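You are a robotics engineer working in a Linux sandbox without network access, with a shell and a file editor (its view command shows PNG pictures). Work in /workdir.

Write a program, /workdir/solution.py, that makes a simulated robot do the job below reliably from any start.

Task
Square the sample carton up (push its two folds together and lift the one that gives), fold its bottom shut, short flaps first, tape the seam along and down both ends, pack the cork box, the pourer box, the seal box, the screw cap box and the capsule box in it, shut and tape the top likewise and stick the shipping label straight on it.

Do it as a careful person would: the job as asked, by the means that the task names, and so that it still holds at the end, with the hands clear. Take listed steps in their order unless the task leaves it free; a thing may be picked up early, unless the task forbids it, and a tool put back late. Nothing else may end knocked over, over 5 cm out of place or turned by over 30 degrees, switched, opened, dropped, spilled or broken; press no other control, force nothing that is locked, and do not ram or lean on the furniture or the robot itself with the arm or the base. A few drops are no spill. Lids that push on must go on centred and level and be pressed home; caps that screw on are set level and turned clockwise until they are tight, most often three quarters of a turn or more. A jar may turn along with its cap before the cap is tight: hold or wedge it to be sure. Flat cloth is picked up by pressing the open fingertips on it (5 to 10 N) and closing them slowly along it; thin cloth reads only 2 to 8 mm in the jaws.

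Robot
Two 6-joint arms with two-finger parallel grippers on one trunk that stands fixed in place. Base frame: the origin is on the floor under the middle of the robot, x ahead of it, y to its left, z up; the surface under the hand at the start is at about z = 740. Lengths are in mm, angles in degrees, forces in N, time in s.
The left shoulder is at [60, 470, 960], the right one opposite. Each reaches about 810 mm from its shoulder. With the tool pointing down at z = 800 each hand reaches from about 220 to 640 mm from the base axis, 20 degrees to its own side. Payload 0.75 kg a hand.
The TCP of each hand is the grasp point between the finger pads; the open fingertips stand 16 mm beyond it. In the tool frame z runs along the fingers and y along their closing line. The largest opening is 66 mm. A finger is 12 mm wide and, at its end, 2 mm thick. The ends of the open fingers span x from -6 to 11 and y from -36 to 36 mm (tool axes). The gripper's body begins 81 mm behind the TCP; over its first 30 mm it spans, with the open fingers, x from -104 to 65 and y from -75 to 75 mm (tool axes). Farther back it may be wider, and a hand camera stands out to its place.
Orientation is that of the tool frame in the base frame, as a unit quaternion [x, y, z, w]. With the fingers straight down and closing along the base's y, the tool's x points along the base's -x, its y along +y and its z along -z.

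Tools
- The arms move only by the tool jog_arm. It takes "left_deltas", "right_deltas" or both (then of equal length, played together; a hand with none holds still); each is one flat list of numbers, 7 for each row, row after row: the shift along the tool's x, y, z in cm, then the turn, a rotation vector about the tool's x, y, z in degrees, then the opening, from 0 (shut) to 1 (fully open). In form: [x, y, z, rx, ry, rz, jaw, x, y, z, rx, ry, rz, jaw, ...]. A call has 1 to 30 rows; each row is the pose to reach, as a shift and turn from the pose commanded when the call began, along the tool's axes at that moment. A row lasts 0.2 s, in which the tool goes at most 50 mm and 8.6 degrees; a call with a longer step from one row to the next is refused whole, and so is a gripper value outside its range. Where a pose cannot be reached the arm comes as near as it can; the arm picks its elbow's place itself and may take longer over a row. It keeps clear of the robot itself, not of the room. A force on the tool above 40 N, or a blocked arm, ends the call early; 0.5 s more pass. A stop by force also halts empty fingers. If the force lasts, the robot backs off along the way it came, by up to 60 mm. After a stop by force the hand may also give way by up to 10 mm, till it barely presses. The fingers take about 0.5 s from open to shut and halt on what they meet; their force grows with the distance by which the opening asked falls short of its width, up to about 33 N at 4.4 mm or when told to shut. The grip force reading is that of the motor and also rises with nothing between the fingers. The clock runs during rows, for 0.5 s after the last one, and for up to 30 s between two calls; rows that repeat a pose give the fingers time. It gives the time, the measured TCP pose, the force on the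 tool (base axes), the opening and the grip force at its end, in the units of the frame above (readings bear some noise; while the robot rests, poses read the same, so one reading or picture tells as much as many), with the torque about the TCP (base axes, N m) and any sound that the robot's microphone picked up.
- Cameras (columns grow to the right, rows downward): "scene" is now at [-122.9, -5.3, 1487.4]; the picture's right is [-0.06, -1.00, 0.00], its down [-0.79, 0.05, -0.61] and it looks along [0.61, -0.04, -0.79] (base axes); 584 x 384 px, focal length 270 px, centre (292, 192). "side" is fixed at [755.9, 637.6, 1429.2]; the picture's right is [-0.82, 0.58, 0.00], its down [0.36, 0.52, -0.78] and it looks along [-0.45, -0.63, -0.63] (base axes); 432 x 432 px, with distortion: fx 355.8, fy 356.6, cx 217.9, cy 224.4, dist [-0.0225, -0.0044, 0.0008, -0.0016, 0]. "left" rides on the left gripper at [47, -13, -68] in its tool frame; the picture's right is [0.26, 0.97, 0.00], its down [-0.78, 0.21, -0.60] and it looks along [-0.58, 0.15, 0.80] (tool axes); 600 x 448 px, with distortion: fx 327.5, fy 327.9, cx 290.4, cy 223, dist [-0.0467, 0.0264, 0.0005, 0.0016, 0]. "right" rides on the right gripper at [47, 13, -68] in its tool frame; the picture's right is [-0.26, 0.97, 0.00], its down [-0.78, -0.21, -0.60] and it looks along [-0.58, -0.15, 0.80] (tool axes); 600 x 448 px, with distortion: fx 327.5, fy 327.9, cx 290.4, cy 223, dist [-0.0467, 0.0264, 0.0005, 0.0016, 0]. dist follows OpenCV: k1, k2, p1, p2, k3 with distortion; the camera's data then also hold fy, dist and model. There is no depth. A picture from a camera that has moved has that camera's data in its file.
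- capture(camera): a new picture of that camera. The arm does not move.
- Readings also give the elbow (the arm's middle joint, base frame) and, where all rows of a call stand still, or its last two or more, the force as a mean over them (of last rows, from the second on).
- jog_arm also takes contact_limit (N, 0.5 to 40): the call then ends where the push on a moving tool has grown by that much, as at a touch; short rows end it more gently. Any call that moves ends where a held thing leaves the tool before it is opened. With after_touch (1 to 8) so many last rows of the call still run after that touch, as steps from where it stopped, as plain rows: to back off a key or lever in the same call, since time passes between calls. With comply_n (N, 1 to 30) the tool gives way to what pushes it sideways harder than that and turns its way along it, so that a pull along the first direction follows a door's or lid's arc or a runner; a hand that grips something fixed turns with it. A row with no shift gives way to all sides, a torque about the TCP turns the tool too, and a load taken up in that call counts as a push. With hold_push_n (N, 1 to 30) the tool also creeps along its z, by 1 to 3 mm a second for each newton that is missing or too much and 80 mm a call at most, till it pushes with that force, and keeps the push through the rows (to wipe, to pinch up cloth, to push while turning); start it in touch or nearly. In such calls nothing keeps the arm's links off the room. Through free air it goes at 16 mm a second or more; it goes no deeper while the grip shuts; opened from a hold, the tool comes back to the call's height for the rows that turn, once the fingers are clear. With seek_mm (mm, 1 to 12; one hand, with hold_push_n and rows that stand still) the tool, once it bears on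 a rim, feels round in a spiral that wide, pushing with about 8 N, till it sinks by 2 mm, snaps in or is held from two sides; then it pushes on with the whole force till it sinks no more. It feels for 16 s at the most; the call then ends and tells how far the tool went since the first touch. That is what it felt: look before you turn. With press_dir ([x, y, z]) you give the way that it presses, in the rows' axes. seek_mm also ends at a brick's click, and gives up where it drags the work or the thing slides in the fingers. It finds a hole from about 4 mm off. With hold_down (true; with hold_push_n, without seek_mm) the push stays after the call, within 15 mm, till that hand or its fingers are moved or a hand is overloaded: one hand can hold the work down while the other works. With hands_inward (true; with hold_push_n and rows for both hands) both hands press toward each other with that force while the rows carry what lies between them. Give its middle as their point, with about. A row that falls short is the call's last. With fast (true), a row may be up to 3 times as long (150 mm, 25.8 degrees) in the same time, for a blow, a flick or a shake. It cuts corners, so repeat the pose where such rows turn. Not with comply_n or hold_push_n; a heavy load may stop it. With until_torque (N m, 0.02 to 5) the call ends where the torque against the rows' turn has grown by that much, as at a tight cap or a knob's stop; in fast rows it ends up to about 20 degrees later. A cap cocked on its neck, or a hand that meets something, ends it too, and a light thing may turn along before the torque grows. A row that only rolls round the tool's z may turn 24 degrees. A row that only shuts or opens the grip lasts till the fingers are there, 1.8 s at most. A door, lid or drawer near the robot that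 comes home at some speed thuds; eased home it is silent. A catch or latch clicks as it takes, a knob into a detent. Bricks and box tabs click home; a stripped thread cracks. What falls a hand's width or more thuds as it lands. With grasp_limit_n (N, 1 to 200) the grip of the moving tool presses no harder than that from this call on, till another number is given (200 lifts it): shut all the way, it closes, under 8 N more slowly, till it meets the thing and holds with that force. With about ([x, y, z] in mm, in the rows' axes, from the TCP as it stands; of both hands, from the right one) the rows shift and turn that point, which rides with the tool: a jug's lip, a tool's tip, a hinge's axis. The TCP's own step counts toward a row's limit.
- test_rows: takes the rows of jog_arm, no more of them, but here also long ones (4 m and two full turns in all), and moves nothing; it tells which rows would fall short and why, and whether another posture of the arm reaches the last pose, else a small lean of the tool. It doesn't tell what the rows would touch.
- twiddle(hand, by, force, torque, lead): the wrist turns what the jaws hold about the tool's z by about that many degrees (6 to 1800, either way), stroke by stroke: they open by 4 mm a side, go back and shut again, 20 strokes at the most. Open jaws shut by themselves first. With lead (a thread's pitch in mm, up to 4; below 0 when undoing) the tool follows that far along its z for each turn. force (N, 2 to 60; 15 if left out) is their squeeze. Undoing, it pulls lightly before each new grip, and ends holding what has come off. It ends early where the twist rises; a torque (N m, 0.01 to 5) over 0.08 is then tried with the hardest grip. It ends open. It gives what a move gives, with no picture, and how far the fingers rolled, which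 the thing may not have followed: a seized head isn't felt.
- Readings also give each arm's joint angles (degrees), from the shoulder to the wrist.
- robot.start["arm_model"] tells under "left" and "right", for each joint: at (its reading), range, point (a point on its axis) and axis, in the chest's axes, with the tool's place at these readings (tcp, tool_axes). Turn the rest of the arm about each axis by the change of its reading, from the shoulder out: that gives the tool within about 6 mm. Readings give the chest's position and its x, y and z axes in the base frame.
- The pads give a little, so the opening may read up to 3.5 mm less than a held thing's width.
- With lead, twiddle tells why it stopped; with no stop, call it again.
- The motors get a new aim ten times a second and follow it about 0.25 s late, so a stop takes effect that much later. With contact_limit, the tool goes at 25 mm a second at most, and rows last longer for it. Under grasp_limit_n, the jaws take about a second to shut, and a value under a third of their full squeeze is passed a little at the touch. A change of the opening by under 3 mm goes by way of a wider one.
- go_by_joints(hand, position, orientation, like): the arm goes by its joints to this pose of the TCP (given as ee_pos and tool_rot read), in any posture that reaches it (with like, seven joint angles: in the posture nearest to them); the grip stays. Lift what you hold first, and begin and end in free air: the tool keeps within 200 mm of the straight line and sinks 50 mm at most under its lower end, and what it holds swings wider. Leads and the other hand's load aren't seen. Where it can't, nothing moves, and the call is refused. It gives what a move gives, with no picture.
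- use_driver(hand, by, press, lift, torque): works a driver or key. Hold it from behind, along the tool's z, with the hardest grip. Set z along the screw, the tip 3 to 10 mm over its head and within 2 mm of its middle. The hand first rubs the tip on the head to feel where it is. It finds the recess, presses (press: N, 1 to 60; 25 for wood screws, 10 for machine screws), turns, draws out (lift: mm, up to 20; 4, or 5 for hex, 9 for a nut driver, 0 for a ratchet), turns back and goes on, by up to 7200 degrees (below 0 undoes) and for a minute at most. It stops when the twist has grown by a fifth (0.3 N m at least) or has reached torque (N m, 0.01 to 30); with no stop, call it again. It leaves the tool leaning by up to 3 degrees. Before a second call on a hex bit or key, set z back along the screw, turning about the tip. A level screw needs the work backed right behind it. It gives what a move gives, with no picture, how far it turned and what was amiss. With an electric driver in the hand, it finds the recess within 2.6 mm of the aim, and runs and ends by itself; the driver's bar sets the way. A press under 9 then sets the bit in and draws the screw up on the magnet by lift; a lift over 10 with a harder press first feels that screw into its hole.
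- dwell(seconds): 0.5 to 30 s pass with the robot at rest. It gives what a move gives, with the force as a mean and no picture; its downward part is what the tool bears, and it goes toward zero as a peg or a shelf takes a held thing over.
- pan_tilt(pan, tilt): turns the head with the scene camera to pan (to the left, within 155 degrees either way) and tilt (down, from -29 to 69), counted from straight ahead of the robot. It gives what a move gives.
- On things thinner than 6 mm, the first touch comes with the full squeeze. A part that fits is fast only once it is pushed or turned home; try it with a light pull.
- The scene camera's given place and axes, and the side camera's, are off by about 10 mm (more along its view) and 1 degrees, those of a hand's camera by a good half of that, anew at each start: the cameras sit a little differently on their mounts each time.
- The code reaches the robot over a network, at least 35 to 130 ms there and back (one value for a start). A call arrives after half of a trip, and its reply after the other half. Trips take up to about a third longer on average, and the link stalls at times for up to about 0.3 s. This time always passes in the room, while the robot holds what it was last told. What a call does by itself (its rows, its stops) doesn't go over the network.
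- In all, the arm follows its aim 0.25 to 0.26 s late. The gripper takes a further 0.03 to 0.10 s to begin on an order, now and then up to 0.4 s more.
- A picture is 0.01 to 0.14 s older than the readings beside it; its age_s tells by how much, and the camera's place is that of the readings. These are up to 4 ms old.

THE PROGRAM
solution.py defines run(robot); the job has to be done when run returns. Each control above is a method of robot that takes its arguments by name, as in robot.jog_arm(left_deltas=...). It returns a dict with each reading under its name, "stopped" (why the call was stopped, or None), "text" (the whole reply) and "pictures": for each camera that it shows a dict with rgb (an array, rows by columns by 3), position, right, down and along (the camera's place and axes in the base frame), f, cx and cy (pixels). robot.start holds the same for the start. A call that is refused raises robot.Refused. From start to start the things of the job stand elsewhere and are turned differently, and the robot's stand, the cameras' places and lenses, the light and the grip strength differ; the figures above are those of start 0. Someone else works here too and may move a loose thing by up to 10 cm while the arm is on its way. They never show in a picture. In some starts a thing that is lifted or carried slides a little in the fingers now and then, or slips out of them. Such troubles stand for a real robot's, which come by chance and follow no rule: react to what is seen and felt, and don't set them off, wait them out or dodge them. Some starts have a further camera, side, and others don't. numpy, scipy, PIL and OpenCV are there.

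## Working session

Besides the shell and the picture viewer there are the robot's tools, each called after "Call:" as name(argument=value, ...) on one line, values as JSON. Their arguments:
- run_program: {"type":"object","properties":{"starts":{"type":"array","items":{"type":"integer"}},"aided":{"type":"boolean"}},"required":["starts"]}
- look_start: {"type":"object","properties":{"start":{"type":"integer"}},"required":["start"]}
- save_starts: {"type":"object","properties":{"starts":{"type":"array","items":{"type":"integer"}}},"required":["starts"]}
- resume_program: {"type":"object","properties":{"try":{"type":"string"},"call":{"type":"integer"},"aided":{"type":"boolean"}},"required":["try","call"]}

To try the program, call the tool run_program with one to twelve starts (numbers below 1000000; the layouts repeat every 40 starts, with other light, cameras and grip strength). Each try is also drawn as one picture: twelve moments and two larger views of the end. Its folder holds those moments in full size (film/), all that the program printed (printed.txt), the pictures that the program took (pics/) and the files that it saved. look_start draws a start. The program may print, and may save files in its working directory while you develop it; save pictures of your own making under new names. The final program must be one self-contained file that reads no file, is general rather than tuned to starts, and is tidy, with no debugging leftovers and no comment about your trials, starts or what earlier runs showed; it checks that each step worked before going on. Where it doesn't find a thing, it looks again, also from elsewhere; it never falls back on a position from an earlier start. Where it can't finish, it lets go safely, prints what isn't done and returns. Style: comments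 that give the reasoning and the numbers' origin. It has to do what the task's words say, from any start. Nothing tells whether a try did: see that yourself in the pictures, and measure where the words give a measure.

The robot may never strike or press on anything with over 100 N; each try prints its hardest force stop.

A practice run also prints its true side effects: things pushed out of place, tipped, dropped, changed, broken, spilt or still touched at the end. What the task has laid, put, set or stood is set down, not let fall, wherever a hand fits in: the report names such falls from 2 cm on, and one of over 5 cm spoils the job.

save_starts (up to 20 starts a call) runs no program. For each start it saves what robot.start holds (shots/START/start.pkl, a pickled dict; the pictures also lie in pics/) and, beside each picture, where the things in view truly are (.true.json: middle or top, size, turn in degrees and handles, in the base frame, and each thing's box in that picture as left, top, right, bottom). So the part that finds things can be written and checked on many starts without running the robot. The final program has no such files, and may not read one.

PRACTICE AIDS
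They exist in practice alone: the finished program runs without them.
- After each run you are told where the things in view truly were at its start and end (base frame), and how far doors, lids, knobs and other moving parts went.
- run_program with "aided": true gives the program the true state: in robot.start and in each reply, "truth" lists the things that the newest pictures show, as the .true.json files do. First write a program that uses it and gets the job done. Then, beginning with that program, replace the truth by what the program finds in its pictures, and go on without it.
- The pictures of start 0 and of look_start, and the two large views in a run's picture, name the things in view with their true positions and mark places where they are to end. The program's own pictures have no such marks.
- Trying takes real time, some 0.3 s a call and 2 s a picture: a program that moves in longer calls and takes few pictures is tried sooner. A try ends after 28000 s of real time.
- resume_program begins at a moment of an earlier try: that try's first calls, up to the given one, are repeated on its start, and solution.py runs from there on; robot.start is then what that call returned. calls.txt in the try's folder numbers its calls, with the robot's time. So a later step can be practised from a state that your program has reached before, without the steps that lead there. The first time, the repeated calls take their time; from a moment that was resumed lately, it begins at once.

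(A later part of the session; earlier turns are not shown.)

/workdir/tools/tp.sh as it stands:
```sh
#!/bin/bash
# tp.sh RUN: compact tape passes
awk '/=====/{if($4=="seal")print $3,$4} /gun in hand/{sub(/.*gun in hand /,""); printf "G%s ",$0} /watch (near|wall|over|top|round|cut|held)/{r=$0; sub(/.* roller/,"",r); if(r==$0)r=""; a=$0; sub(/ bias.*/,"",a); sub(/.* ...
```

```bash
cd /workdir && cat src/arms.py src/plan.py src/body.py
```

```text
from kin import *
from collections import namedtuple
from itertools import product

# ---- Driving the soft arms ----

HANDS = ("left", "right")
# Each joint's stiffness (N m per radian) and the angle by which its friction holds it back. Like the figures in sag(), they
# are fitted to the difference between command and reading over many postures.
STIFF = np.array([90.0, 135.0, 120.0, 35.0, 55.0, 10.0])
RUB = np.radians([0.08, 0.23, 0.22, 0.12, 0.13, 0.12])

# A row of a call: the joints wanted, the way each is turning (-1 to 1), the pose sent for that, the opening and the push.
Row = namedtuple("Row", "goal way sent jaw push")
# A station on a hand's way: the true pose, the force to exert there and the opening. What is left out stays as it was.
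Stop = namedtuple("Stop", "pose push jaw", defaults=(None, None, None))
FREE, FINGERTIP = np.zeros(3), np.array([0, 0, 16.0])

class Stuck(Exception):
    """A step cannot go on as planned."""

def as_stop(station):
    return station if isinstance(station, Stop) else Stop(station)

def sag(hand, q):
    """How far each joint gives under the weight of the links beyond it: degrees for a level link, times its lever."""
    T, P, A = fk(hand, q, True)
    lever = lambda v, j: np.cross(v, UP) @ A[j]
    up, fore, z = unit(P[2] - P[0]), unit(P[3] - P[2]), T[:3, 2]
    return np.radians([0, 0.81 * lever(up, 1) + 0.72 * lever(fore, 1) + 0.14 * lever(z, 1),
                       0.33 * lever(fore, 2) + 0.15 * lever(z, 2), 0.5 * lever(z, 3), 0.2 * lever(z, 4), 0])

class Arms:
    """Takes true poses and forces and works out what has to be commanded for them. The force reading is mostly friction, so
    pushes are made by commanding beyond the contact, and a hand's lag behind its goal serves as the sense of touch."""
    def __init__(self, robot):
        self.robot, self.last, self.calls = robot, robot.start, 0
        self.offset = {h: np.zeros(6) for h in HANDS}  # true joint angles less the readings
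        self.goal = {h: self.joints(h) for h in HANDS}
        self.sent = {h: fk(h, self.goal[h]) for h in HANDS}  # jog_arm's rows count from this pose
        self.way = {h: np.zeros(6) for h in HANDS}
        self.trim = {h: np.zeros(6) for h in HANDS}  # what settle() has added to the command
        self.load = {h: None for h in HANDS}  # weight held, and where it acts in the tool frame
        self.push = {h: np.zeros(3) for h in HANDS}
        self.point = {h: FINGERTIP for h in HANDS}  # where the push acts
        self.jaw = {h: 1.0 for h in HANDS}

    def call(self, name, **kw):
        self.calls += 1
        try:
            reply = getattr(self.robot, name)(**kw)
        except self.robot.Refused as reason:
            raise Stuck(f"{name} is refused: {reason}")
        if "left_ee_pos" in reply:
            self.last = reply
        return reply

    def read_joints(self, h):
        """The joints read in tenths of a degree, a millimetre at the hand; the finer position reading sharpens them."""
        q = q_of(h, self.last[h + "_joint angles"])
        err = np.r_[self.last[h + "_ee_pos"] + SHOULDER[h] - RATED_SHOULDER[h] - fk(h, q)[:3, 3], 0, 0, 0]
        J = jac(h, q) * np.array([1, 1, 1, 500, 500, 500])[:, None]
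        return q + np.linalg.solve(J.T @ J + 2e4 * np.eye(6), J.T @ err)

    def recalibrate(self, h, offset, shift):
        self.goal[h] = self.goal[h] + offset - self.offset[h]
        self.sent[h] = shifted(self.sent[h], RATED_SHOULDER[h] + shift - SHOULDER[h])
        self.offset[h], SHOULDER[h] = offset, RATED_SHOULDER[h] + shift

    def joints(self, h):
        return self.read_joints(h) + self.offset[h]

    def tcp(self, h):
        return fk(h, self.joints(h))

    def want(self, h):
        return fk(h, self.goal[h])

    def opening(self, h):
        return self.last[h + "_opening"]

    def command(self, h, q, way, push):
        """The pose to send so that the arm comes to rest at q with this push. Friction grows by 0.42 of the load on a joint."""
        R, J = fk(h, q)[:3, :3], jac(h, q)
        give = lambda force, point: J.T @ np.r_[force, np.cross(R @ point, force)] * 1e-3 / STIFF
        weight, at = self.load[h] or (0, np.zeros(3))
        borne = sag(h, q) + give(weight * UP, at)
        return fk(h, q - self.offset[h] + self.trim[h] + borne + give(push, self.point[h]) + way * (RUB + 0.42 * np.abs(borne)))

    def play(self, paths, jaws=None, hold=0, pushes=None, **opts):
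        """paths: hand -> true joint angles, row by row; jaws and pushes: hand -> one value, or one for each row. The last row
        is repeated `hold` times. Returns why the robot stopped early, or None."""
        jaws, pushes = jaws or {}, pushes or {}
        hands = [h for h in HANDS if h in paths or h in jaws or h in pushes]
        rows = {h: [] for h in hands}
        last = {h: Row(self.goal[h], self.way[h], self.sent[h], self.jaw[h], self.push[h]) for h in hands}
        lists = {h: (paths.get(h) or [self.goal[h]], np.atleast_1d(jaws.get(h, self.jaw[h])), np.atleast_2d(pushes.get(h, self.push[h]))) for h in hands}
        for i in range(max(len(values) for h in hands for values in lists[h]) + hold):
            new = {}
            for h in hands:
                q, jaw, push = (values[min(i, len(values) - 1)] for values in lists[h])
                way = np.clip(last[h].way + (q - last[h].goal) / np.radians(0.12), -1, 1)
                new[h] = Row(q, way, self.command(h, q, way, push), float(jaw), push)
            # jog_arm refuses steps of over 50 mm or 8.6 degrees.
            parts = max(int(np.ceil(max(d / 48, a / 8.3, 1e-6))) for d, a in (gap(last[h].sent, new[h].sent) for h in hands))
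            for h, f in product(hands, np.arange(1, parts + 1) / parts):
                rows[h].append(new[h]._replace(goal=last[h].goal + f * (new[h].goal - last[h].goal), sent=blend(last[h].sent, new[h].sent, f)))
            last = new
        for a in range(0, len(rows[hands[0]]), 30):
            deltas = {}
            for h in hands:
                steps = [(inv(self.sent[h]) @ row.sent, row.jaw) for row in rows[h][a:a + 30]]
                deltas[h + "_deltas"] = [float(x) for D, jaw in steps for x in (*D[:3, 3] / 10, *Rot.from_matrix(D[:3, :3]).as_rotvec(degrees=True), jaw)]
            reply = self.call("jog_arm", **deltas, **opts)
            for h in hands:
                self.goal[h], self.way[h], self.sent[h], self.jaw[h], self.push[h] = rows[h][a:a + 30][-1]
            self.report(reply)
            if reply["stopped"]:
                for h in hands:
                    self.way[h], self.push[h] = np.zeros(6), np.zeros(3)
                    self.resync(h)
                return reply["stopped"]

    def resync(self, h):
        """Take where the arm is as its goal, as the robot does after a stop."""
        self.goal[h], self.trim[h] = self.joints(h), np.zeros(6)
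        self.sent[h] = self.command(h, self.goal[h], self.way[h], self.push[h])

    def report(self, reply):
        extra = [l for l in reply["text"].split("\n") if not l.startswith(("t:", "left_", "left joints", "right_", "right joints", "chest", "head", "stops so", "stopped in"))]
        if extra or reply["stopped"]:
            print("call", self.calls, reply["stopped"], extra)

    def move(self, step=25.0, deg=7.0, hold=0, **ways):
        """Lead the hands in step along straight lines through their stops (poses or Stops). A row covers `step` mm, `deg`
        degrees, 3 N or a quarter of the jaws' travel at most. Returns why the robot stopped early, or None."""
        ways = {h: [as_stop(w) for w in (way if isinstance(way, list) else [way])] for h, way in ways.items()}
        now = {h: Stop(self.want(h), self.push[h], self.jaw[h]) for h in ways}
        paths, pushes, jaws = ({h: [] for h in ways} for _ in range(3))
        for stops in zip(*ways.values()):
            to = {h: Stop(*(old if new is None else new for old, new in zip(now[h], stop))) for h, stop in zip(ways, stops)}
            rows = max(max(*np.divide(gap(now[h].pose, to[h].pose), (step, deg)), np.linalg.norm(to[h].push - now[h].push) / 3,
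                           abs(to[h].jaw - now[h].jaw) * 4, 0.01) for h in ways)
            for h, f in product(ways, np.linspace(0, 1, int(np.ceil(rows - 1e-6)) + 1)[1:]):
                q = self.joints_for(h, blend(now[h].pose, to[h].pose, f))
                if np.abs(q - (paths[h] or [self.goal[h]])[-1]).max() > 0.9:
                    raise Stuck(f"the {h} wrist would have to flip")
                paths[h].append(q)
                pushes[h].append(now[h].push + f * (to[h].push - now[h].push))
                jaws[h].append(now[h].jaw + f * (to[h].jaw - now[h].jaw))
            now = to
        return self.play(paths, jaws, hold, pushes)

    def joints_for(self, h, T):
        q = ik(h, T)
        if q is None or margin(q - self.offset[h]) < -1:
            raise Stuck(f"the {h} hand cannot reach {T[:3, 3].round()}")
        return q

    def grip(self, hold=3, opts=None, **jaws):
        return self.play({}, jaws, hold, **(opts or {}))

    def settle(self, *hands, tol=1.0):
        """Work off what the model of sag and friction has left. Adding 0.8 of the error each time does not overshoot."""
        for _ in range(3 if tol > 0.7 else 6):
            off = [h for h in hands if gap(self.tcp(h), self.want(h))[0] > tol]
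            if not off:
                return
            for h in off:
                self.trim[h] = self.trim[h] + 0.8 * (self.goal[h] - self.joints(h))
            self.play({h: [self.goal[h]] for h in off}, hold=1)
from arms import *
from body import *

# ---- Choosing ways ----

# The wrist reaches 606 mm from the shoulder. Near that the reckoned force grows without bound and would stop the arm.
REACH = 580.0
OTHER = {"left": "right", "right": "left"}
# A high, drawn-in posture from which the hand can go anywhere.
REST = {"left": np.radians([-10, -35, 105, 0, 75, 0]), "right": np.radians([10, -35, 105, 0, 75, 0])}

def best_of(options, rate, enough=12.0):
    """The first of the options (best liked first) with enough reserve, or else the one with the most; returns the reserve and
    the option. A reserve is the least that is left of any limit, in mm or degrees; rate(option, floor) may give up at the floor."""
    top, best = -99, None
    for option in options:
        value = rate(option, top)
        if value > top:
            top, best = value, option
        if top >= enough:
            break
    return top, best

def least(value, floor, checks):
    """The least of value and what the checks give; they are costly, so it stops once that is down to the floor."""
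    for check in checks:
        if value > floor:
            value = min(value, check())
    return value

class Mover(Arms):
    """Knows what stands on the table, as blocks, and finds ways that keep clear of it."""
    def __init__(self, robot):
        super().__init__(robot)
        self.things = {}
        self.held = {h: np.zeros((0, 3)) for h in HANDS}

    def room(self, skip=(), **instead):
        things = {**self.things, **instead}
        return Blocks(FIXED + [b for name, blocks in things.items() if name not in skip for b in blocks])

    def shape(self, h, opening=None, spare=0):
        return np.vstack([hand_points(66 * self.jaw[h] if opening is None else opening, spare), self.held[h]])

    def ease(self, h, poses):
        """The reserve in joint travel and reach along these poses. Within 215 mm of the shoulder the arm folds onto itself."""
        worst, last = 99.0, None
        for T in poses:
            q, d = ik(h, T), np.linalg.norm(wrist(h, T))
            if q is None or (last is not None and np.abs(q - last).max() > 1.6):
                return -50 - abs(d - 400) / 10
            worst, last = min(worst, margin(q - self.offset[h]), (REACH - d) / 1.5, (d - 215) / 2), q
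        return worst

    def clearance(self, h, q, shape, room):
        return min(room.distance(apply(fk(h, q), shape)), room.distance(link_points(h, q)) - LINK_RADIUS)

    def apart(self, h, q, shape, q2=None):
        """The gap to the other arm."""
        o = OTHER[h]
        q2 = self.goal[o] if q2 is None else q2
        mine, its = apply(fk(h, q), shape), apply(fk(o, q2), self.shape(o))
        a, b = link_points(h, q), link_points(o, q2)
        return min(cdist(mine, its).min() - 4, cdist(mine, b).min() - LINK_RADIUS, cdist(a, its).min() - LINK_RADIUS, cdist(a, b).min() - 2 * LINK_RADIUS)

    def rate(self, h, poses, shape, room, floor=-99, other=None):
        """The reserve along these poses, counting 3 mm for the errors of sight and tracking. other: the other arm's posture."""
        worst = self.ease(h, poses)
        for T in poses:
            if worst < max(floor, -40):
                break
            q = ik(h, T)
            worst = min(worst, self.clearance(h, q, shape, room) - 3)
            if other is not None:
                worst = min(worst, self.apart(h, q, shape, other) - 8)
        return worst

    def choose(self, what, options, rate, enough=12.0):
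        top, option = best_of(options, rate, enough)
        self.note(what, option, top)
        if top < -2:
            raise Stuck(f"there is no way to {what}")
        return option

    def note(self, what, best, top):
        print("  plan", what, best if np.size(np.array(best, object)) < 9 else "", round(top, 1))

    def route(self, h, goal, opening, slope):
        """Postures through which the arm gets to the goal, or None. A swinging arm cuts corners, so it keeps 22 mm from things;
        near either end, as much as it has there and `slope` more for each mm. It tries the straight way, then ways that first
        back off and rise, then ones through the rest posture."""
        shape, room, start = self.shape(h, opening), self.room(), self.goal[h]
        free = lambda q: min(self.clearance(h, q, shape, room), self.apart(h, q, shape) - 5)
        ends = [(fk(h, q)[:3, 3], free(q) - 1.5) for q in (start, goal)]

        def leg(a, b):
            # Each joint's lever to the farthest thing it moves bounds the way, which is checked every 22 mm.
            reach = np.abs(b - a) @ [600, 600, 450, 200, 250, 120]
            for q in np.linspace(a, b, int(reach / 22) + 3)[1:-1]:
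                need = min([22] + [gap_ + slope * np.linalg.norm(fk(h, q)[:3, 3] - p) for p, gap_ in ends])
                if free(q) < need or margin(q - self.offset[h]) < -1:
                    return False
            return True

        def ways_out(q):
            T = fk(h, q)
            for up, back in ((0, 0), (50, 0), (30, 50), (110, 20), (80, 90), (190, 60)):
                via = ik(h, shifted(backed(T, back), up * UP))
                if via is not None and np.abs(via - q).max() < 1.2 and (up == 0 or leg(q, via)):
                    yield via
            for lift in (20, 40):
                via = q - np.radians([0, lift, 0, 0, 0, 0])
                if leg(q, via):
                    yield via

        if leg(start, goal):
            return [goal]
        outs, ins = list(ways_out(start)), list(ways_out(goal))
        for a, b in sorted(((a, b) for a in outs for b in ins), key=lambda ab: np.abs(np.diff([start, *ab, goal], axis=0)).max(1).sum()):
            if leg(a, b):
                return [a, b, goal]
        rng = np.random.default_rng(0)
        for k in range(60):
            a, b = outs[rng.integers(len(outs))], ins[rng.integers(len(ins))]
            via = np.r_[REST[h][:3], (a + b)[3:] / 2] + np.radians(rng.normal(0, 1, 6) * [35, 15, 20, 30, 20, 30]) * (k > 0)
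            if free(via) > 22 and leg(a, via) and leg(via, b):
                return [a, via, b, goal]

    def go(self, h, target, jaw=None, pace=1.0):
        """Swing through free air to a pose or a posture; the last step is split so that the arm eases in."""
        goal = target if np.ndim(target) == 1 else ik(h, target)
        if goal is None or margin(goal - self.offset[h]) < -1:
            raise Stuck(f"the {h} hand cannot reach its next place")
        if gap(self.tcp(h), self.want(h))[0] > 9:
            self.resync(h)
        self.trim[h] = np.zeros(6)
        path, opening = [self.goal[h]], 66 * max(self.jaw[h], jaw or 0)
        route = self.route(h, goal, opening, 0.15) or self.route(h, goal, opening, 0)
        if not route:
            raise Stuck(f"the {h} arm finds no free way to {fk(h, goal)[:3, 3].round()}")
        for q in route:
            n = np.ceil(max(np.degrees(np.abs(q - path[-1])).max() / 7.5, gap(fk(h, q), fk(h, path[-1]))[0] / 42) / pace)
            path += list(np.linspace(path[-1], q, int(n) + 1)[1:])
        if len(path) > 1:
            path[-1:] = [0.75 * path[-1] + 0.25 * path[-2], path[-1]]
        stopped = self.play({h: path[1:] or path}, {} if jaw is None else {h: jaw})
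        if stopped:
            raise Stuck(f"the {h} arm met something on its way: {stopped}")
from kin import *
from scipy.spatial.distance import cdist

# ---- Shapes of the robot, the carton and the tape gun ----

TABLE = 740.0

def lattice(*ranges, step=15.0):
    """Points on the surface of a cuboid."""
    axes = [np.linspace(a, b, max(2, int(np.ceil(abs(b - a) / step)) + 1)) for a, b in ranges]
    P = np.stack(np.meshgrid(*axes, indexing="ij"), -1).reshape(-1, 3)
    return P[np.any((P == P.min(0)) | (P == P.max(0)), 1)]

def finger_points():
    """A finger is a wedge: 13 x 2 mm at its end, 50 x 27 mm from 61 mm behind that."""
    P = []
    for z in (16, 8, -2, -12, -23, -34, -45, -57):
        f = min((16 - z) / 61, 1)
        for x in np.linspace(-4 - 21 * f, 9 + 16 * f, 2 if f < 0.2 else 3):
            P += [[x, 0, z], [x, 2 + 25 * f, z]]
    return np.array(P)

FINGER = finger_points()
# The jaws' rail, the hand camera, the larger camera opposite, its bracket and the wrist, as they show in the pictures.
PALM = np.vstack([lattice((-22, 22), (-76, 76), (-92, -68), step=24), lattice((45, 65), (-22, 22), (-92, -64), step=22),
                  lattice((-112, -65), (-25, 25), (-135, -92), step=25), lattice((-65, 45), (-15, 15), (-125, -95), step=30),
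                  lattice((-32, 32), (-36, 36), (-230, -92), step=36)])
LINK_RADIUS = 32.0

def hand_points(opening, spare=0):
    """The gripper's skin in the tool frame, without the last `spare` mm of the fingers."""
    F = FINGER[FINGER[:, 2] <= 16 - spare] + [0, opening / 2, 0]
    return np.vstack([F, F * [1, -1, 1], PALM])

def link_points(hand, q):
    """Points along the middle of the forearm and the upper arm."""
    P = fk(hand, q, True)[1]
    return np.vstack([np.linspace(P[2], P[3], 9), np.linspace(P[0], P[2], 5)[1:-1]])

def skin(blocks, step=20.0):
    return np.vstack([apply(T, lattice(*[(-s / 2, s / 2) for s in size], step=step)) for T, size in blocks])

class Blocks:
    """Cuboids, each a (pose of its middle, size), and the distance of points from them; inside it counts below 0."""
    def __init__(self, blocks):
        self.axes = np.hstack([T[:3, :3] for T, _ in blocks])
        self.origin = np.hstack([T[:3, 3] @ T[:3, :3] for T, _ in blocks])
        self.half = np.hstack([size for _, size in blocks]) / 2

    def distances(self, P):
        d = (np.abs(P @ self.axes - self.origin) - self.half).reshape(len(P), -1, 3)
        out = np.maximum(d, 0)
        return np.sqrt(np.einsum("ijk,ijk->ij", out, out)) + np.minimum(d.max(2), 0)

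    def distance(self, P):
        return self.distances(P).min()

# The table; the robot's platform, with the 20 mm that the robot keeps from it; the head's mast; the two shoulders' bases.
FIXED = [(pose([600, 0, TABLE - 50]), [1000, 2400, 100]), (pose([-80, 0, 785]), [500, 1300, 100]),
         (pose([-190, 0, 1200]), [120, 120, 800]), (pose([30, 470, 875]), [190, 130, 90]), (pose([30, -470, 875]), [190, 130, 90])]

# The carton between the middles of its walls. The short flaps' creases lie 3.5 mm inside the long ones' at either end.
LENGTH, WIDTH, FLAP, CARD = 244.0, 173.0, 86.0, 3.2
LONG_WALL, SHORT_WALL = 101.0, 94.0
# Height of the upper long creases: bottom up it stands on its open top flaps, upright on its shut bottom.
BOTTOM_UP, UPRIGHT = FLAP + LONG_WALL, CARD / 2 + LONG_WALL

class Carton:
    """The opened carton standing on the table. u runs along the seam, away from the left arm; v across it; z up from the
    long flaps' creases. flaps: how far each upper flap is folded in; skew: how far the corners are from square."""
    def __init__(self, x, y, yaw, rim, flaps=(0, 0, 0, 0), skew=0):
        self.x, self.y, self.yaw, self.rim, self.flaps, self.skew = x, y, yaw, rim, tuple(flaps), skew
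        self.T = pose([x, y, TABLE + rim], yawed(yaw))
        self.u, self.v = self.T[:3, 0], self.T[:3, 1]

    def at(self, u, v, z):
        return apply(self.T, [u, v, z])

    def folded(self, *flaps):
        return Carton(self.x, self.y, self.yaw, self.rim, flaps)

    def placed(self, x, y, yaw, skew=0):
        return Carton(x, y, yaw, self.rim, self.flaps, skew)

    def hinge(self, k):
        """Frame on the crease of flap k (0, 1: short at -u, +u; 2, 3: long at -v, +v): x along it, y inward, z up."""
        across = yawed(-self.skew)[:, 1] * WIDTH / 2
        p, a = (((-LENGTH / 2, 0, -3.5), -90 - self.skew), ((LENGTH / 2, 0, -3.5), 90 - self.skew), (-across, 0), (across, 180))[k]
        return self.T @ pose(p, yawed(a))

    def on_flap(self, k, angle, r, along=0, off=0):
        """The point `off` the outer face of flap k, r from its crease, when it is folded in by that angle; `along` is its v or u."""
        return apply(self.hinge(k) @ pose([0, 0, 0], rx(np.radians(-angle))), [along * (-1, 1, 1, -1)[k], -CARD / 2 - off, r])

    def blocks(self):
        out = []
        for k, angle in enumerate(self.flaps):
            H, width, depth = self.hinge(k), (WIDTH, LENGTH)[k > 1], self.rim - 3.5 * (k < 2)
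            out.append((H @ pose([0, 0, -depth / 2]), [width, CARD, depth]))
            out.append((H @ pose([0, 0, 0], rx(np.radians(-angle))) @ pose([0, 0, FLAP / 2]), [width - 4, CARD, FLAP]))
        return out

# Gun frame: origin in the roller's middle, x along the handle toward the roller, y to the side where the tape runs, z along
# the roller. The blocks are the handle, the head, and four that make up the roll.
ROLLER = 12.0
GUN = ([(pose([-229, -34, 0]), [132, 22, 28]), (pose([-26, -10, 0]), [60, 36, 56])]
       + [(pose([-103, -61, 0], yawed(a)), [99, 41, 58]) for a in (0, 45, 90, 135)])
```

```bash
cd /workdir && for s in 55 59; do echo "#### $s"; tools/tp.sh 090_start$s | cut -c1-1100; done
```

```text
#### 55
over lF[0,0,0][1,0,1] rF[2,0,-1][-2,-2,2] no truth>; over lF[0,0,0][0,1,0] rF[1,0,-1][-2,-2,2] no truth>; over lF[0,0,1][0,0,0] rF[1,1,-1][-2,-2,2] no truth>; 4 seal
G[34.4 -212.8 8.9 -2 ] 65.8 near 152 -55 [1 4 4]> [153,-11,-59] o21.8; wall 136 -40 [9 -1 -14]> [140,-13,-41] o25.6; wall 136 -12 [11 0 -12]> [141,-17,-18] o25.8; G[38.3 -212.9 11 -3.7] 44.9 over 108 24 [18 13 -1]> [92,-9,22] o22.6; G[38.8 -212.9 12 1.7] 57.5 top 80 14 [2 -6 7]> [47,1,15] o22.8; G[38.4 -212.9 13.4 4.2] 53.9 top 40 14 [-1 -3 6]> [12,-2,14] o22.8; G[37.7 -212.9 15.8 3.6] 42.6 top -15 14 [0 -1 6]> [-43,-3,14] o22.8; top -65 14 [8 2 14]> [-117,-60,21] o23.6; top -112 14 [1 6 25]> [-135,-32,-10] o22.0; round -146 -10 [-19 -11 9]> [-135,-2,-30] o22.0; wall -136 -35 [-21 5 -5]> [-136,-42,-49] o23.6; wall -136 -62 [-20 1 -0]> [-136,-39,-81] o23.6; cut -230 -30 [-5 -7 -1]> [-249,-25,-35] o22.8; 
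 left end [0,0,0,0,0,0,0,0,0]
 right end [0,0,0,0,0,0,1,0,0]
 !! 330 v142 trouble the tape does not take on the left end and the right end
 left end [0,0,0,0,0,0,0,0,0]
 right end [0,0,0,1,0,-1,0,0,0]
G[38.3 -207.1 7.9 -2.4] 78.9 near 152 -55 [1 -2 -1]> [151,-5,-53] o21.8; wall 136 -40 [9 3 -12]> [137,-12,-41] o24.8; wall 136 -12 [10 0 -12]> [137,-12,-15] o25.2; G[36.5 -207.1 12.7 -0.3] 46.7 over 108 24 [17 -6 2]> [85,4,19] o22.0; G[36.9 -207.1 11.7 2.1] 58.5 top 80 14 [-2 4 0]> [62,-10,15] o22.0; G[36.9 -207.1 12.2 3.3] 64.6 top 40 14 [2 3 3]> [14,-10,14] o22.4; G[36.7 -207.1 13.9 3.6] 40.4 top -15 14 [1 2 4]> [-43,-9,14] o22.4; top -65 14 [-1 -6 3]> [-98,-12,14] o23.2; top -112 14 [-6 -4 -1]> [-117,-19,14] o21.8; round -146 -10 [-8 4 8]> [-143,-24,-26] o21.8; wall -136 -35 [-17 8 -5]> [-139,-38,-51] o23.6; wall -136 -62 [-17 3 -1]> [-139,-34,-82] o23.6; cut -230 -30 [-3 -6 -0]> [-246,-4,-39] o22.8; 
 left end [1,0,0,0,0,0,0,0,1]
 right end [-1,0,1,0,0,0,1,0,0]
 !! 418 v179 trouble the tape does not take on the left end and the right end
 left end [1,0,0,0,1,1,0,0,0]
 right end [0,0,0,0,0,0,0,0,0]
G[33.7 -210 7.6 -1.9] 68.8 near 152 -55 [1 3 1]> [151,-11,-53] o21.8; wall 136 -40 [9 0 -13]> [136,-11,-39] o25.0; wall 136 -12 [10 -1 -14]> [136,-12,-12] o25.2; G[36.7 -210.1 9.7 -3.3] 46.8 over 108 24 [18 10 -0]> [85,-11,23] o22.2; G[37.1 -210.2 10.4 0.9] 57.4 top 80 14 [1 -3 6]> [50,-2,15] o22.6; G[36.6 -210.2 11.7 4.1] 63.3 top 40 14 [1 -1 6]> [10,-3,14] o22.6; G[35.9 -210.2 14.1 4.1] 40.4 top -15 14 [-1 -1 6]> [-43,-5,14] o22.6; top -65 14 [-2 -6 3]> [-94,-11,14] o23.0; top -112 14 [-7 -4 1]> [-109,-18,14] o22.0; round -146 -10 [-6 4 8]> [-145,-15,-25] o21.8; wall -136 -35 [-15 8 -4]> [-138,-30,-51] o23.6; wall -136 -62 [-15 2 0]> [-139,-24,-82] o23.6; cut -230 -30 [-3 -6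 -2]> [-251,-14,-35] o23.2; 
 left end [23,23,23,23,7,2,0,0,0]
 right end [0,0,0,-1,-1,0,0,-1,0]
 !! 501 v216 trouble the tape does not take on the right end
 left end [23,23,23,23,8,2,0,0,0]
 right end [-2,0,0,0,0,0,0,1,0]
G[38.5 -206.7 7.4 -2.4] 79.6 near 152 -55 [2 -3 -3]> [150,-4,-52] o21.8; wall 136 -40 [8 2 -13]> [137,-11,-41] o24.6; wall 136 -12 [9 1 -10]> [137,-11,-16] o24.8; G[36.7 -206.7 11.2 -1.1] 46.8 over 108 24 [17 -6 2]> [95,3,17] o22.6; G[37 -206.7 10 1.9] 58.7 top 80 14 [-3 5 1]> [62,-9,15] o21.8; G[36.7 -206.7 11 2.7] 66.7 top 40 14 [1 1 1]> [19,-8,14] o22.0; G[36.4 -206.7 12.6 2.5] 45.8 top -15 14 [0 0 1]> [-36,-7,15] o22.0; top -65 14 [-3 -5 -1]> [-85,-6,14] o22.0; top -112 14 [-14 -2 -3]> [-101,-8,13] o22.0; round -146 -10 [3 4 8]> [-152,-14,-28] o21.8; wall -136 -35 [-13 9 -4]> [-138,-31,-53] o23.6; wall -136 -62 [-13 1 -0]> [-139,-23,-84] o23.6; cut -230 -30 [-2 -7 -4]> [-251,-15,-36] o23.2; 
 left end [24,23,23,21,8,3,0,0,0]
 right end [0,0,0,1,10,15,16,2,0]
#### 59
over lF[0,0,2][-2,1,-3] rF[1,1,-1][-1,-2,3] no truth>; over lF[1,-1,0][-2,2,-2] rF[1,1,-1][-1,-2,3] no truth>; over lF[0,1,1][0,-1,-3] rF[0,1,0][1,-1,0] c[364,-281,735] yaw -80.8 tilt 90.0 th 2.0 [0,0,0,0]>; over lF[0,0,1][-1,0,-2] rF[4,-2,-1][-5,1,1] c[364,-281,735] yaw -80.9 tilt 90.0 th 2.0 [0,0,0,0]>; 4 seal
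G[40.2 -205.8 12.6 -2.1] 79.1 near 152 -55 [1 -1 1]> [148,-2,-58] o21.7; wall 136 -40 [4 1 -9]> [136,-9,-43] o23.7; wall 136 -12 [7 1 -8]> [135,-17,-16] o24.4; G[42.1 -205.9 15 -2.2] 46.2 over 108 24 [16 8 1]> [92,-1,16] o22.4; G[42.7 -205.9 15.6 1.2] 54.6 top 80 14 [1 -1 5]> [49,-1,14] o22.3; G[41.9 -205.9 17.3 3.9] 65.9 top 40 14 [2 -4 6]> [8,-1,15] o22.3; G[41 -206 19.6 4.8] 53.2 top -15 14 [-0 -1 6]> [-46,-5,15] o22.3; top -65 14 [-2 -7 3]> [-97,-8,15] o22.3; top -112 14 [6 12 23]> [-141,-27,-11] o21.8; round -146 -10 [-17 -9 9]> [-139,-7,-32] o21.8; wall -136 -35 [-17 6 -3]> [-141,-45,-51] o23.1; wall -136 -62 [-19 2 2]> [-144,-45,-84] o23.2; cut -230 -30 [-6 -6 -3]> [-251,-30,-30] o22.3; 
 left end [0,0,0,0,0,0,0,1,0]
 right end [0,0,0,0,8,13,13,4,0]
 !! 356 v140 trouble the tape does not take on the left end and the right end
 left end [0,0,0,0,0,0,0,0,0]
 right end [0,0,0,0,5,15,16,8,0]
G[41.9 -204.2 13.4 -2.6] 62.2 near 152 -55 [3 -3 -2]> [147,0,-56] o21.7; wall 136 -40 [5 3 -11]> [136,-11,-43] o24.4; wall 136 -12 [8 -0 -8]> [136,-15,-19] o24.6; G[48.4 -204.2 14.4 -2.5] 45.5 over 108 24 [16 21 -2]> [93,0,16] o22.3; G[49.5 -204.3 15.2 0.8] 52.8 top 80 14 [4 -11 5]> [46,9,15] o22.1; G[48.5 -204.3 17.1 1.7] 50.5 top 40 14 [2 -7 6]> [9,3,14] o22.1; G[47.9 -204.4 19.2 4.4] 54.7 top -15 14 [-1 -1 6]> [-41,-3,14] o22.1; top -65 14 [-2 -6 2]> [-94,-1,14] o22.1; top -112 14 [1 9 21]> [-137,-18,-11] o21.8; round -146 -10 [-11 -7 10]> [-145,-2,-36] o21.8; wall -136 -35 [-20 3 -8]> [-139,-34,-51] o23.4; wall -136 -62 [-21 2 1]> [-141,-40,-86] o23.5; cut -230 -30 [-6 -4 -3]> [-247,-22,-35] o22.3; 
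 left end [0,0,0,0,0,0,0,0,0]
 right end [0,0,0,0,13,15,14,1,0]
 !! 441 v177 trouble the tape does not take on the left end and the right end
 left end [0,0,0,0,0,0,0,0,0]
 right end [0,0,0,0,8,15,16,8,0]
G[40.5 -201.5 10.9 -2.2] 78.9 near 152 -55 [3 -1 -2]> [145,-4,-54] o21.7; wall 136 -40 [3 2 -11]> [137,-8,-41] o24.4; wall 136 -12 [4 1 -6]> [137,-9,-21] o24.5; held [-3 -2 3] lF[2,-4,-11][0,2,1] rF[0,4,-4][1,0,7] c[368,-203,876] yaw -49.0 tilt 0.2 th 89.8 [90,90,90,90] roller [125,-6,12] o23.8> [125,-6,12] o23.8; G[40 -201.5 13.4 0.4] 49.2 over 108 24 [20 -3 -9]> [76,-4,31] o21.7; G[39.8 -201.6 15 1.1] 38.9 top 80 14 [4 4 5]> [41,-11,14] o23.0; G[39.6 -201.7 14.8 4.7] 54.7 top 40 14 [2 2 5]> [3,-9,15] o23.0; G[39 -201.6 15.9 4.9] 31.7 top -15 14 [-0 2 5]> [-49,-9,14] o23.0; top -65 14 [-2 -8 1]> [-102,-12,15] o23.0; top -112 14 [8 10 22]> [-138,-28,-12] o21.8; round -146 -10 [-17 -6 11]> [-137,-11,-34] o21.8; wall -136 -35 [-18 7 -1]> [-138,-39,-57] o23.8; wall -136 -62 [-19 2 -1]> [-140,-37,-84] o23.8; cut -230 -30 [-6 -7 -3]> [-242,-3,-37] o22.8; 
 left end [1,0,0,0,0,0,0,0,0]
 right end [14,15,14,15,14,14,6,0,0]
 !! 528 v215 trouble the tape does not take on the left end
 left end [0,0,0,0,0,0,0,0,0]
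 right end [8,8,8,9,10,10,10,4,0]
G[41.5 -200.2 11.4 -2 ] 79.8 near 152 -55 [0 -4 -2]> [149,-1,-53] o21.7; wall 136 -40 [5 1 -11]> [137,-11,-43] o24.2; wall 136 -12 [6 2 -6]> [136,-14,-20] o24.4; G[43.1 -200.2 12.2 -1.8] 44.6 over 108 24 [15 4 2]> [91,-5,16] o22.3; G[43.6 -200.3 14 1.2] 48.6 top 80 14 [2 1 3]> [48,-5,15] o22.3; G[45 -200.3 12.9 3.4] 60.5 top 40 14 [1 2 4]> [7,-7,15] o22.4; G[46.2 -200.3 14.9 3.6] 44.3 top -15 14 [1 4 5]> [-48,-10,15] o22.8; top -65 14 [5 -11 6]> [-115,-26,18] o23.2; top -112 14 [0 8 22]> [-142,-39,-9] o22.3; round -146 -10 [-17 -8 9]> [-138,2,-34] o21.8; wall -136 -35 [-17 3 -5]> [-139,-29,-55] o23.5; wall -136 -62 [-18 2 1]> [-138,-29,-88] o23.7; cut -230 -30 [-6 -6 -1]> [-252,-18,-38] o22.8; 
 left end [3,14,23,23,6,1,0,0,0]
 right end [15,14,14,13,14,14,14,4,0]
over lF[-1,2,3][1,1,-12] rF[1,-1,-1][-1,1,2] c[358,-45,792] yaw -79.1 tilt 0.1 th 89.8 [0,0,1,0]>; over lF[-1,1,1][0,0,-3] rF[2,-2,-2][-2,1,3] c[358,-45,792] yaw -79.1 tilt 0.1 th 89.8 [0,0,1,0]>; over lF[-1,1,0][1,0,1] rF[3,-2,-2][-2,1,3] c[358,-46,792] yaw -79.1 tilt 0.0 th 89.8 [0,0,1,0]>; over lF[0,0,0][-1,0,1] rF[3,-2,-2][-2,1,3] c[358,-46,792] yaw -79.1 tilt 0.0 th 89.8 [0,0,1,0]>; over lF[0,1,2][0,0,-6] rF[3,-2,-2][-2,1,3] c[358,-46,792] yaw -79.1 tilt 0.0 th 89.8 [0,0,1,0]>; 8 seal
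G[41.9 -199.7 12.9 -2.5] 76.1 near 152 -55 [1 -4 -3]> [147,-1,-54] o21.7; wall 136 -40 [5 3 -8]> [134,-12,-44] o23.9; wall 136 -12 [6 3 -4]> [134,-13,-21] o23.9; G[43 -199.7 14.3 -1.4] 38.7 over 108 24 [18 1 0]> [90,0,17] o22.3; G[43.2 -199.8 14.8 1.4] 48.6 top 80 14 [-0 1 3]> [51,-6,15] o22.3; G[44.2 -199.8 14.2 3.8] 64.4 top 40 14 [-1 3 4]> [9,-9,15] o22.3; G[44.9 -199.8 16.2 3.6] 46.8 top -15 14 [-0 3 4]> [-47,-8,15] o22.4; top -65 14 [1 -11 3]> [-104,-19,17] o22.7; top -112 14 [5 9 20]> [-142,-18,-12] o22.0; round -146 -10 [-16 -9 8]> [-141,2,-35] o21.8; wall -136 -35 [-17 4 -4]> [-142,-34,-58] o23.9; wall -136 -62 [-18 1 -1]> [-143,-32,-88] o23.9; cut -230 -30 [-5 -6 -3]> [-251,-19,-36] o22.8; 
 left end [19,19,19,17,3,0,0,4,16]
 right end [0,0,0,0,0,13,16,18,17]
 !! 912 v381 trouble the tape does not take on the right end
 left end [24,22,23,22,9,1,2,7,18]
 right end [0,0,0,0,0,14,16,18,16]
G[37.5 -203.7 9.2 -1.7] 73.4 near 152 -55 [1 -2 -4]> [147,-3,-51] o21.7; wall 136 -40 [0 3 -8]> [138,-9,-42] o23.9; wall 136 -12 [1 2 -3]> [138,-8,-18] o24.1; G[35.8 -203.8 10.3 0.7] 57.5 over 108 24 [19 -9 6]> [77,2,16] o21.7; G[35.7 -203.8 10.5 1.8] 56.2 top 80 14 [-2 5 -1]> [63,-11,15] o21.8; G[35.7 -203.9 10.8 2.1] 69.4 top 40 14 [0 2 -1]> [20,-9,15] o21.8; G[35.5 -203.9 11.6 2.1] 75.0 top -15 14 [-1 0 -0]> [-34,-7,14] o21.8; top -65 14 [-5 -9 -3]> [-79,-5,14] o21.8; top -112 14 [-9 -3 -4]> [-109,-8,13] o22.0; round -146 -10 [1 8 8]> [-150,-17,-28] o21.7; wall -136 -35 [-11 8 0]> [-136,-17,-55] o23.2; wall -136 -62 [-11 -2 -4]> [-136,-8,-78] o23.2; cut -230 -30 [-0 -3 -1]> [-249,-2,-39] o23.0; 
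 left end [18,17,17,17,18,19,17,17,16]
 right end [14,14,14,14,14,15,14,18,18]
```

```bash
cd /workdir && for s in 110 52 54 57; do echo "#### $s"; tools/tp.sh 090_start$s | cut -c1-1100; done
```

```text
#### 110
over lF[0,0,-1][0,0,1] rF[2,0,-3][-2,-1,6] no truth>; over lF[0,0,-1][0,0,1] rF[2,0,-3][-2,-1,6] no truth>; over lF[0,0,-1][0,0,1] rF[2,0,-3][-2,-1,5] no truth>; over lF[0,0,1][-1,-1,-1] rF[2,0,-3][-2,-1,5] c[345,-251,735] yaw -90.0 tilt 90.0 th 2.0 [0,0,0,0]>; !! 172 v71 trouble the cork box cannot be moved
 !! 220 v92 trouble the cork box cannot be moved
 !! 275 v117 trouble the cork box cannot be moved
 !! 331 v140 trouble the cork box cannot be moved
over lF[0,0,1][-1,1,-2] rF[3,-5,-6][-1,6,11] c[345,-251,735] yaw -90.0 tilt 90.0 th 2.0 [0,0,0,0]>; 4 seal
G[38.2 -204.5 9.3 0.1] 62.3 near 152 -55 [2 -4 -4]> [148,2,-50] o21.7; wall 136 -40 [1 3 -9]> [135,-6,-35] o23.4; wall 136 -12 [1 1 -4]> [136,-3,-13] o23.5; G[37.2 -204.5 9.2 1 ] 75.7 over 108 24 [17 -7 9]> [80,6,17] o21.8; G[36.7 -204.5 10.1 3 ] 66.0 top 80 14 [-4 5 3]> [65,-8,14] o21.8; G[36.8 -204.5 10.1 2.6] 55.4 top 40 14 [-1 1 3]> [18,-3,14] o21.9; G[36 -204.5 11.4 2.8] 50.0 top -15 14 [2 -1 3]> [-40,-3,15] o21.9; top -65 14 [-2 -5 -0]> [-85,1,14] o21.8; top -112 14 [-13 -3 -2]> [-111,-3,12] o21.8; round -146 -10 [1 4 10]> [-155,-10,-30] o21.7; wall -136 -35 [-11 9 -3]> [-137,-12,-49] o22.9; wall -136 -62 [-11 2 -0]> [-136,-4,-78] o22.9; cut -230 -30 [-1 -7 -1]> [-253,6,-39] o22.8; 
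 left end [24,24,23,23,23,22,21,11,6]
 right end [10,10,9,9,11,10,11,3,0]
over lF[0,0,0][0,0,1] rF[2,-1,-2][-2,1,3] c[343,-43,792] yaw -75.5 tilt 0.1 th 89.8 [0,0,1,0]>; over lF[0,1,0][-1,-1,0] rF[3,-1,-2][-2,1,5] c[344,-44,792] yaw -75.5 tilt 0.1 th 89.8 [0,0,1,0]>; over lF[0,0,0][-1,-1,0] rF[3,-2,-3][-2,1,5] c[344,-44,792] yaw -75.5 tilt 0.1 th 89.8 [0,0,1,0]>; over lF[1,-1,1][-2,1,-3] rF[3,-2,-3][-2,1,6] c[344,-44,792] yaw -75.5 tilt 0.0 th 89.8 [0,0,1,0]>; over lF[0,0,0][0,0,1] rF[3,-2,-3][-3,1,6] c[344,-44,792] yaw -75.5 tilt 0.0 th 89.8 [0,0,1,0]>; 8 seal
G[37.7 -204.7 9.5 0.3] 58.3 near 152 -55 [-0 -2 -3]> [145,5,-56] o21.7; wall 136 -40 [0 2 -9]> [134,1,-43] o24.2; wall 136 -12 [1 1 -3]> [134,2,-22] o24.2; held [-3 -3 3] lF[1,-1,-10][0,0,2] rF[-1,3,-4][4,0,8] c[381,-198,792] yaw -46.0 tilt 0.2 th 89.8 [90,0,90,90] roller [125,5,9] o24.1> [125,5,9] o24.1; G[36 -204.7 11.3 0.9] 56.6 over 108 24 [23 -9 -5]> [70,9,25] o21.7; G[35.6 -204.7 12.4 3 ] 46.2 top 80 14 [0 5 2]> [45,-8,14] o22.8; G[35.5 -204.7 13.5 4.4] 56.0 top 40 14 [-1 3 2]> [6,-3,14] o22.8; G[34.3 -204.7 16.1 4.3] 35.7 top -15 14 [0 -1 2]> [-52,-1,15] o22.8; top -65 14 [-2 -12 -4]> [-96,1,14] o22.6; top -112 14 [-7 -2 -4]> [-100,-3,13] o22.8; round -146 -10 [-3 9 9]> [-147,-10,-31] o21.7; wall -136 -35 [-8 6 -2]> [-138,-5,-54] o23.3; wall -136 -62 [-8 3 -3]> [-139,-2,-81] o23.3; cut -230 -30 [-4 -4 -1]> [-247,7,-42] o22.9; 
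 left end [22,22,21,19,19,17,17,17,17]
 right end [15,13,15,15,15,17,16,17,18]
#### 52
over lF[-1,0,0][1,0,0] rF[4,-1,-2][-4,-1,4] no truth>; over lF[-1,-1,1][1,1,0] rF[4,-1,-2][-4,-1,5] no truth>; !! 279 v99 trouble a long flap does not give
 !! 329 v121 trouble the flaps jam
4 seal
G[31.3 -211.1 11.9 0.6] 59.3 near 152 -55 [-0 4 0]> [150,1,-50] o21.8; wall 136 -40 [1 0 -10]> [135,4,-30] o22.8; wall 136 -12 [1 1 -3]> [134,2,-8] o22.8; G[31.2 -211 13 3.3] 65.8 over 108 24 [19 -4 4]> [83,8,22] o21.8; G[31.1 -211 12.6 3.5] 63.0 top 80 14 [-5 2 4]> [68,1,14] o21.8; G[31.2 -211 12.7 2.4] 64.9 top 40 14 [-1 1 4]> [23,3,15] o21.8; G[30.8 -211 13.5 3.1] 57.9 top -15 14 [-0 -1 4]> [-34,5,14] o21.8; top -65 14 [-1 -7 2]> [-86,9,14] o21.8; top -112 14 [-9 -3 2]> [-101,6,12] o22.4; round -146 -10 [-1 3 9]> [-150,0,-25] o21.8; wall -136 -35 [-8 9 -1]> [-138,-5,-46] o22.4; wall -136 -62 [-8 2 -0]> [-138,0,-75] o22.4; cut -230 -30 [-2 -7 -2]> [-248,13,-35] o22.4; 
 left end [23,24,23,23,23,24,24,17,3]
 right end [12,11,11,12,11,12,10,8,0]
over lF[0,0,0][-1,-1,0] rF[3,-3,-4][-2,2,7] c[357,-41,792] yaw -78.6 tilt 0.0 th 89.8 [0,0,-1,1]>; over lF[-2,3,1][2,-1,0] rF[4,-3,-4][-3,2,8] c[357,-42,792] yaw -78.5 tilt 0.1 th 89.8 [0,-2,-1,1]>; over lF[0,0,0][-1,0,-1] rF[4,-3,-4][-3,2,9] c[357,-42,792] yaw -78.5 tilt 0.1 th 89.8 [0,-2,-1,1]>; over lF[1,-2,-1][-2,1,4] rF[4,-3,-4][-3,2,9] c[357,-42,792] yaw -78.6 tilt 0.2 th 89.8 [0,-2,-1,1]>; over lF[-1,1,1][1,0,-1] rF[4,-3,-4][-3,2,9] c[357,-42,792] yaw -78.6 tilt 0.2 th 89.8 [0,-2,-1,1]>; 8 seal
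G[42.7 -204.9 16.9 -1.3] 66.0 near 152 -55 [4 -2 2]> [147,10,-55] o21.8; wall 136 -40 [4 2 -10]> [135,5,-36] o23.5; wall 136 -12 [4 1 -7]> [135,6,-11] o23.5; G[41.2 -204.9 20.7 1.1] 61.9 over 108 24 [17 -4 5]> [88,14,18] o22.1; G[41.3 -204.9 20.4 3.7] 73.6 top 80 14 [-2 5 3]> [63,-1,15] o21.8; G[41.7 -204.9 21.2 3.1] 62.2 top 40 14 [0 4 3]> [19,0,15] o21.8; G[41.7 -204.9 22.6 2.5] 45.9 top -15 14 [-0 1 3]> [-35,2,15] o21.8; top -65 14 [-1 -8 1]> [-87,7,14] o21.8; top -112 14 [-10 -4 -1]> [-110,0,13] o21.8; round -146 -10 [-2 3 6]> [-146,-5,-21] o21.8; wall -136 -35 [-13 5 -6]> [-140,-20,-48] o23.1; wall -136 -62 [-12 3 1]> [-140,-17,-82] o23.1; cut -230 -30 [-3 -6 -4]> [-248,-8,-34] o22.4; 
 left end [19,18,18,17,14,12,17,17,16]
 right end [12,11,13,13,13,13,13,14,17]
#### 54
over lF[-1,1,2][0,-1,-1] rF[0,1,0][0,-2,-1] no truth>; 4 seal
G[37 -210.4 8.6 1.2] 62.8 near 152 -55 [2 -3 -4]> [152,6,-47] o21.6; wall 136 -40 [2 4 -6]> [140,1,-37] o23.8; wall 136 -12 [2 1 -5]> [141,2,-10] o23.8; G[34.3 -210.4 9.9 2.6] 61.2 over 108 24 [17 -13 5]> [84,15,22] o21.8; G[33.8 -210.4 10.5 2.8] 69.0 top 80 14 [-2 9 5]> [67,-5,14] o21.8; G[34 -210.4 10.4 2.3] 65.7 top 40 14 [0 5 5]> [22,0,14] o21.8; G[33.6 -210.4 10.1 3.2] 62.0 top -15 14 [-2 -2 5]> [-32,4,15] o21.8; top -65 14 [-4 -5 2]> [-78,5,14] o21.8; top -112 14 [-10 -1 3]> [-96,-1,12] o22.7; round -146 -10 [0 5 9]> [-152,-1,-29] o21.6; wall -136 -35 [-12 5 -2]> [-132,-3,-47] o22.7; wall -136 -62 [-12 3 -1]> [-133,1,-76] o22.7; cut -230 -30 [-0 -7 -0]> [-247,11,-37] o22.7; 
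 left end [22,22,22,23,23,23,23,3,0]
 right end [14,13,13,12,11,13,12,10,0]
over lF[0,0,0][0,0,-1] rF[1,-1,-2][0,1,4] c[360,-44,792] yaw -77.9 tilt 0.1 th 87.7 [0,0,0,1]>; over lF[0,1,0][0,-1,0] rF[1,-1,-3][0,2,5] c[361,-45,792] yaw -77.9 tilt 0.1 th 87.7 [0,0,0,1]>; over lF[0,1,0][0,-1,0] rF[2,-2,-3][-1,2,6] c[361,-45,792] yaw -77.9 tilt 0.0 th 87.7 [0,0,0,1]>; over lF[0,1,3][-1,0,-8] rF[2,-2,-3][-1,2,6] c[361,-45,792] yaw -77.9 tilt 0.1 th 87.7 [0,0,0,1]>; over lF[0,1,2][0,1,-6] rF[2,-2,-3][-1,2,6] c[361,-45,792] yaw -77.9 tilt 0.1 th 87.7 [0,0,0,1]>; 8 seal
G[37 -207.4 8.3 1.3] 64.2 near 152 -55 [0 -2 -1]> [156,6,-50] o21.6; wall 136 -40 [5 2 -9]> [137,2,-33] o23.8; wall 136 -12 [5 4 -6]> [138,0,-9] o23.8; G[35.4 -207.4 8.7 1.2] 61.1 over 108 24 [17 -11 3]> [84,15,24] o21.8; G[34.6 -207.4 10 2.5] 70.0 top 80 14 [-4 8 4]> [70,-4,14] o21.6; G[34.7 -207.4 10.2 1.9] 73.2 top 40 14 [-1 4 4]> [24,0,15] o21.6; G[33.9 -207.4 11.6 2.7] 61.5 top -15 14 [0 -2 4]> [-30,4,14] o21.6; top -65 14 [-1 -7 1]> [-80,9,14] o21.8; top -112 14 [-8 -5 -1]> [-116,6,13] o21.6; round -146 -10 [-2 6 8]> [-149,-5,-28] o21.6; wall -136 -35 [-11 10 1]> [-134,-5,-52] o23.0; wall -136 -62 [-11 4 -2]> [-133,1,-74] o23.0; cut -230 -30 [0 -8 -3]> [-249,12,-34] o22.7; 
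 left end [14,12,13,14,13,13,13,13,14]
 right end [15,15,14,16,14,15,14,16,18]
#### 57
over lF[1,0,-2][-1,0,1] rF[0,0,-2][0,-1,4] no truth>; 4 seal
G[36.2 -208.8 8 0.3] 59.3 near 152 -55 [-1 -3 -3]> [146,7,-48] o21.9; wall 136 -40 [5 4 -10]> [130,3,-37] o24.3; wall 136 -12 [6 1 -8]> [129,4,-9] o24.3; G[33.8 -208.8 9 -0.3] 52.7 over 108 24 [17 -11 3]> [87,20,19] o22.6; G[32.9 -208.8 10.5 3.4] 64.0 top 80 14 [-3 9 4]> [57,-6,14] o21.9; G[32.8 -208.8 11.2 3.7] 54.9 top 40 14 [0 4 5]> [11,-1,15] o22.0; G[32.3 -208.8 13.4 2.9] 48.1 top -15 14 [-1 -0 5]> [-43,1,15] o22.0; top -65 14 [-2 -7 1]> [-94,10,14] o22.2; top -112 14 [-14 -4 -2]> [-119,5,12] o21.9; round -146 -10 [2 6 9]> [-160,-8,-27] o21.7; wall -136 -35 [-10 6 0]> [-143,-4,-50] o23.0; wall -136 -62 [-10 2 -2]> [-143,1,-74] o23.0; cut -230 -30 [-0 -4 1]> [-255,5,-39] o22.8; 
 left end [24,23,24,24,25,24,24,9,2]
 right end [12,14,13,14,13,12,12,7,-1]
over lF[0,0,0][-1,0,-2] rF[1,0,-1][0,0,3] c[353,-34,792] yaw -76.7 tilt 0.1 th 89.5 [0,0,0,1]>; !! 375 v162 trouble the left arm met something on its way: stopped in row 30 (left hand): the held thing left the tool; the commanded pose is now the measured one
over lF[0,0,1][0,0,-3] rF[-3,1,4][3,0,-9] c[353,-34,792] yaw -76.7 tilt 0.0 th 89.5 [0,0,0,1]>; over lF[0,1,1][0,-1,-3] rF[-3,2,4][3,0,-9] c[353,-35,792] yaw -76.7 tilt 0.1 th 89.5 [0,0,0,1]>; over lF[0,1,2][-2,0,-7] rF[-3,2,4][3,0,-9] c[353,-34,792] yaw -76.7 tilt 0.1 th 89.5 [-1,0,0,1]>; 8 seal
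G[33.6 -208.8 7.2 0.4] 61.0 near 152 -55 [-0 -2 -6]> [148,8,-46] o21.9; wall 136 -40 [4 3 -10]> [129,4,-34] o23.6; wall 136 -12 [4 2 -6]> [129,4,-9] o23.6; G[32.7 -208.8 6.9 1.9] 51.7 over 108 24 [17 -7 6]> [81,12,19] o21.9; G[31.4 -208.8 8.5 3.1] 67.4 top 80 14 [-3 5 4]> [59,0,14] o21.9; G[31.3 -208.8 9.6 3 ] 58.9 top 40 14 [-1 4 4]> [17,-2,14] o21.9; G[30.8 -208.8 11.3 2.9] 41.8 top -15 14 [-1 -0 4]> [-39,3,15] o21.9; top -65 14 [-3 -6 1]> [-86,8,14] o21.9; top -112 14 [-9 -5 -1]> [-121,6,13] o21.9; round -146 -10 [1 8 9]> [-160,-8,-27] o21.7; wall -136 -35 [-10 8 -1]> [-142,-6,-48] o22.8; wall -136 -62 [-10 4 -2]> [-142,-2,-74] o22.8; cut -230 -30 [0 -8 -1]> [-258,8,-36] o22.6; 
 left end [18,19,19,19,19,17,17,16,15]
 right end [15,14,13,15,16,12,13,16,17]
```

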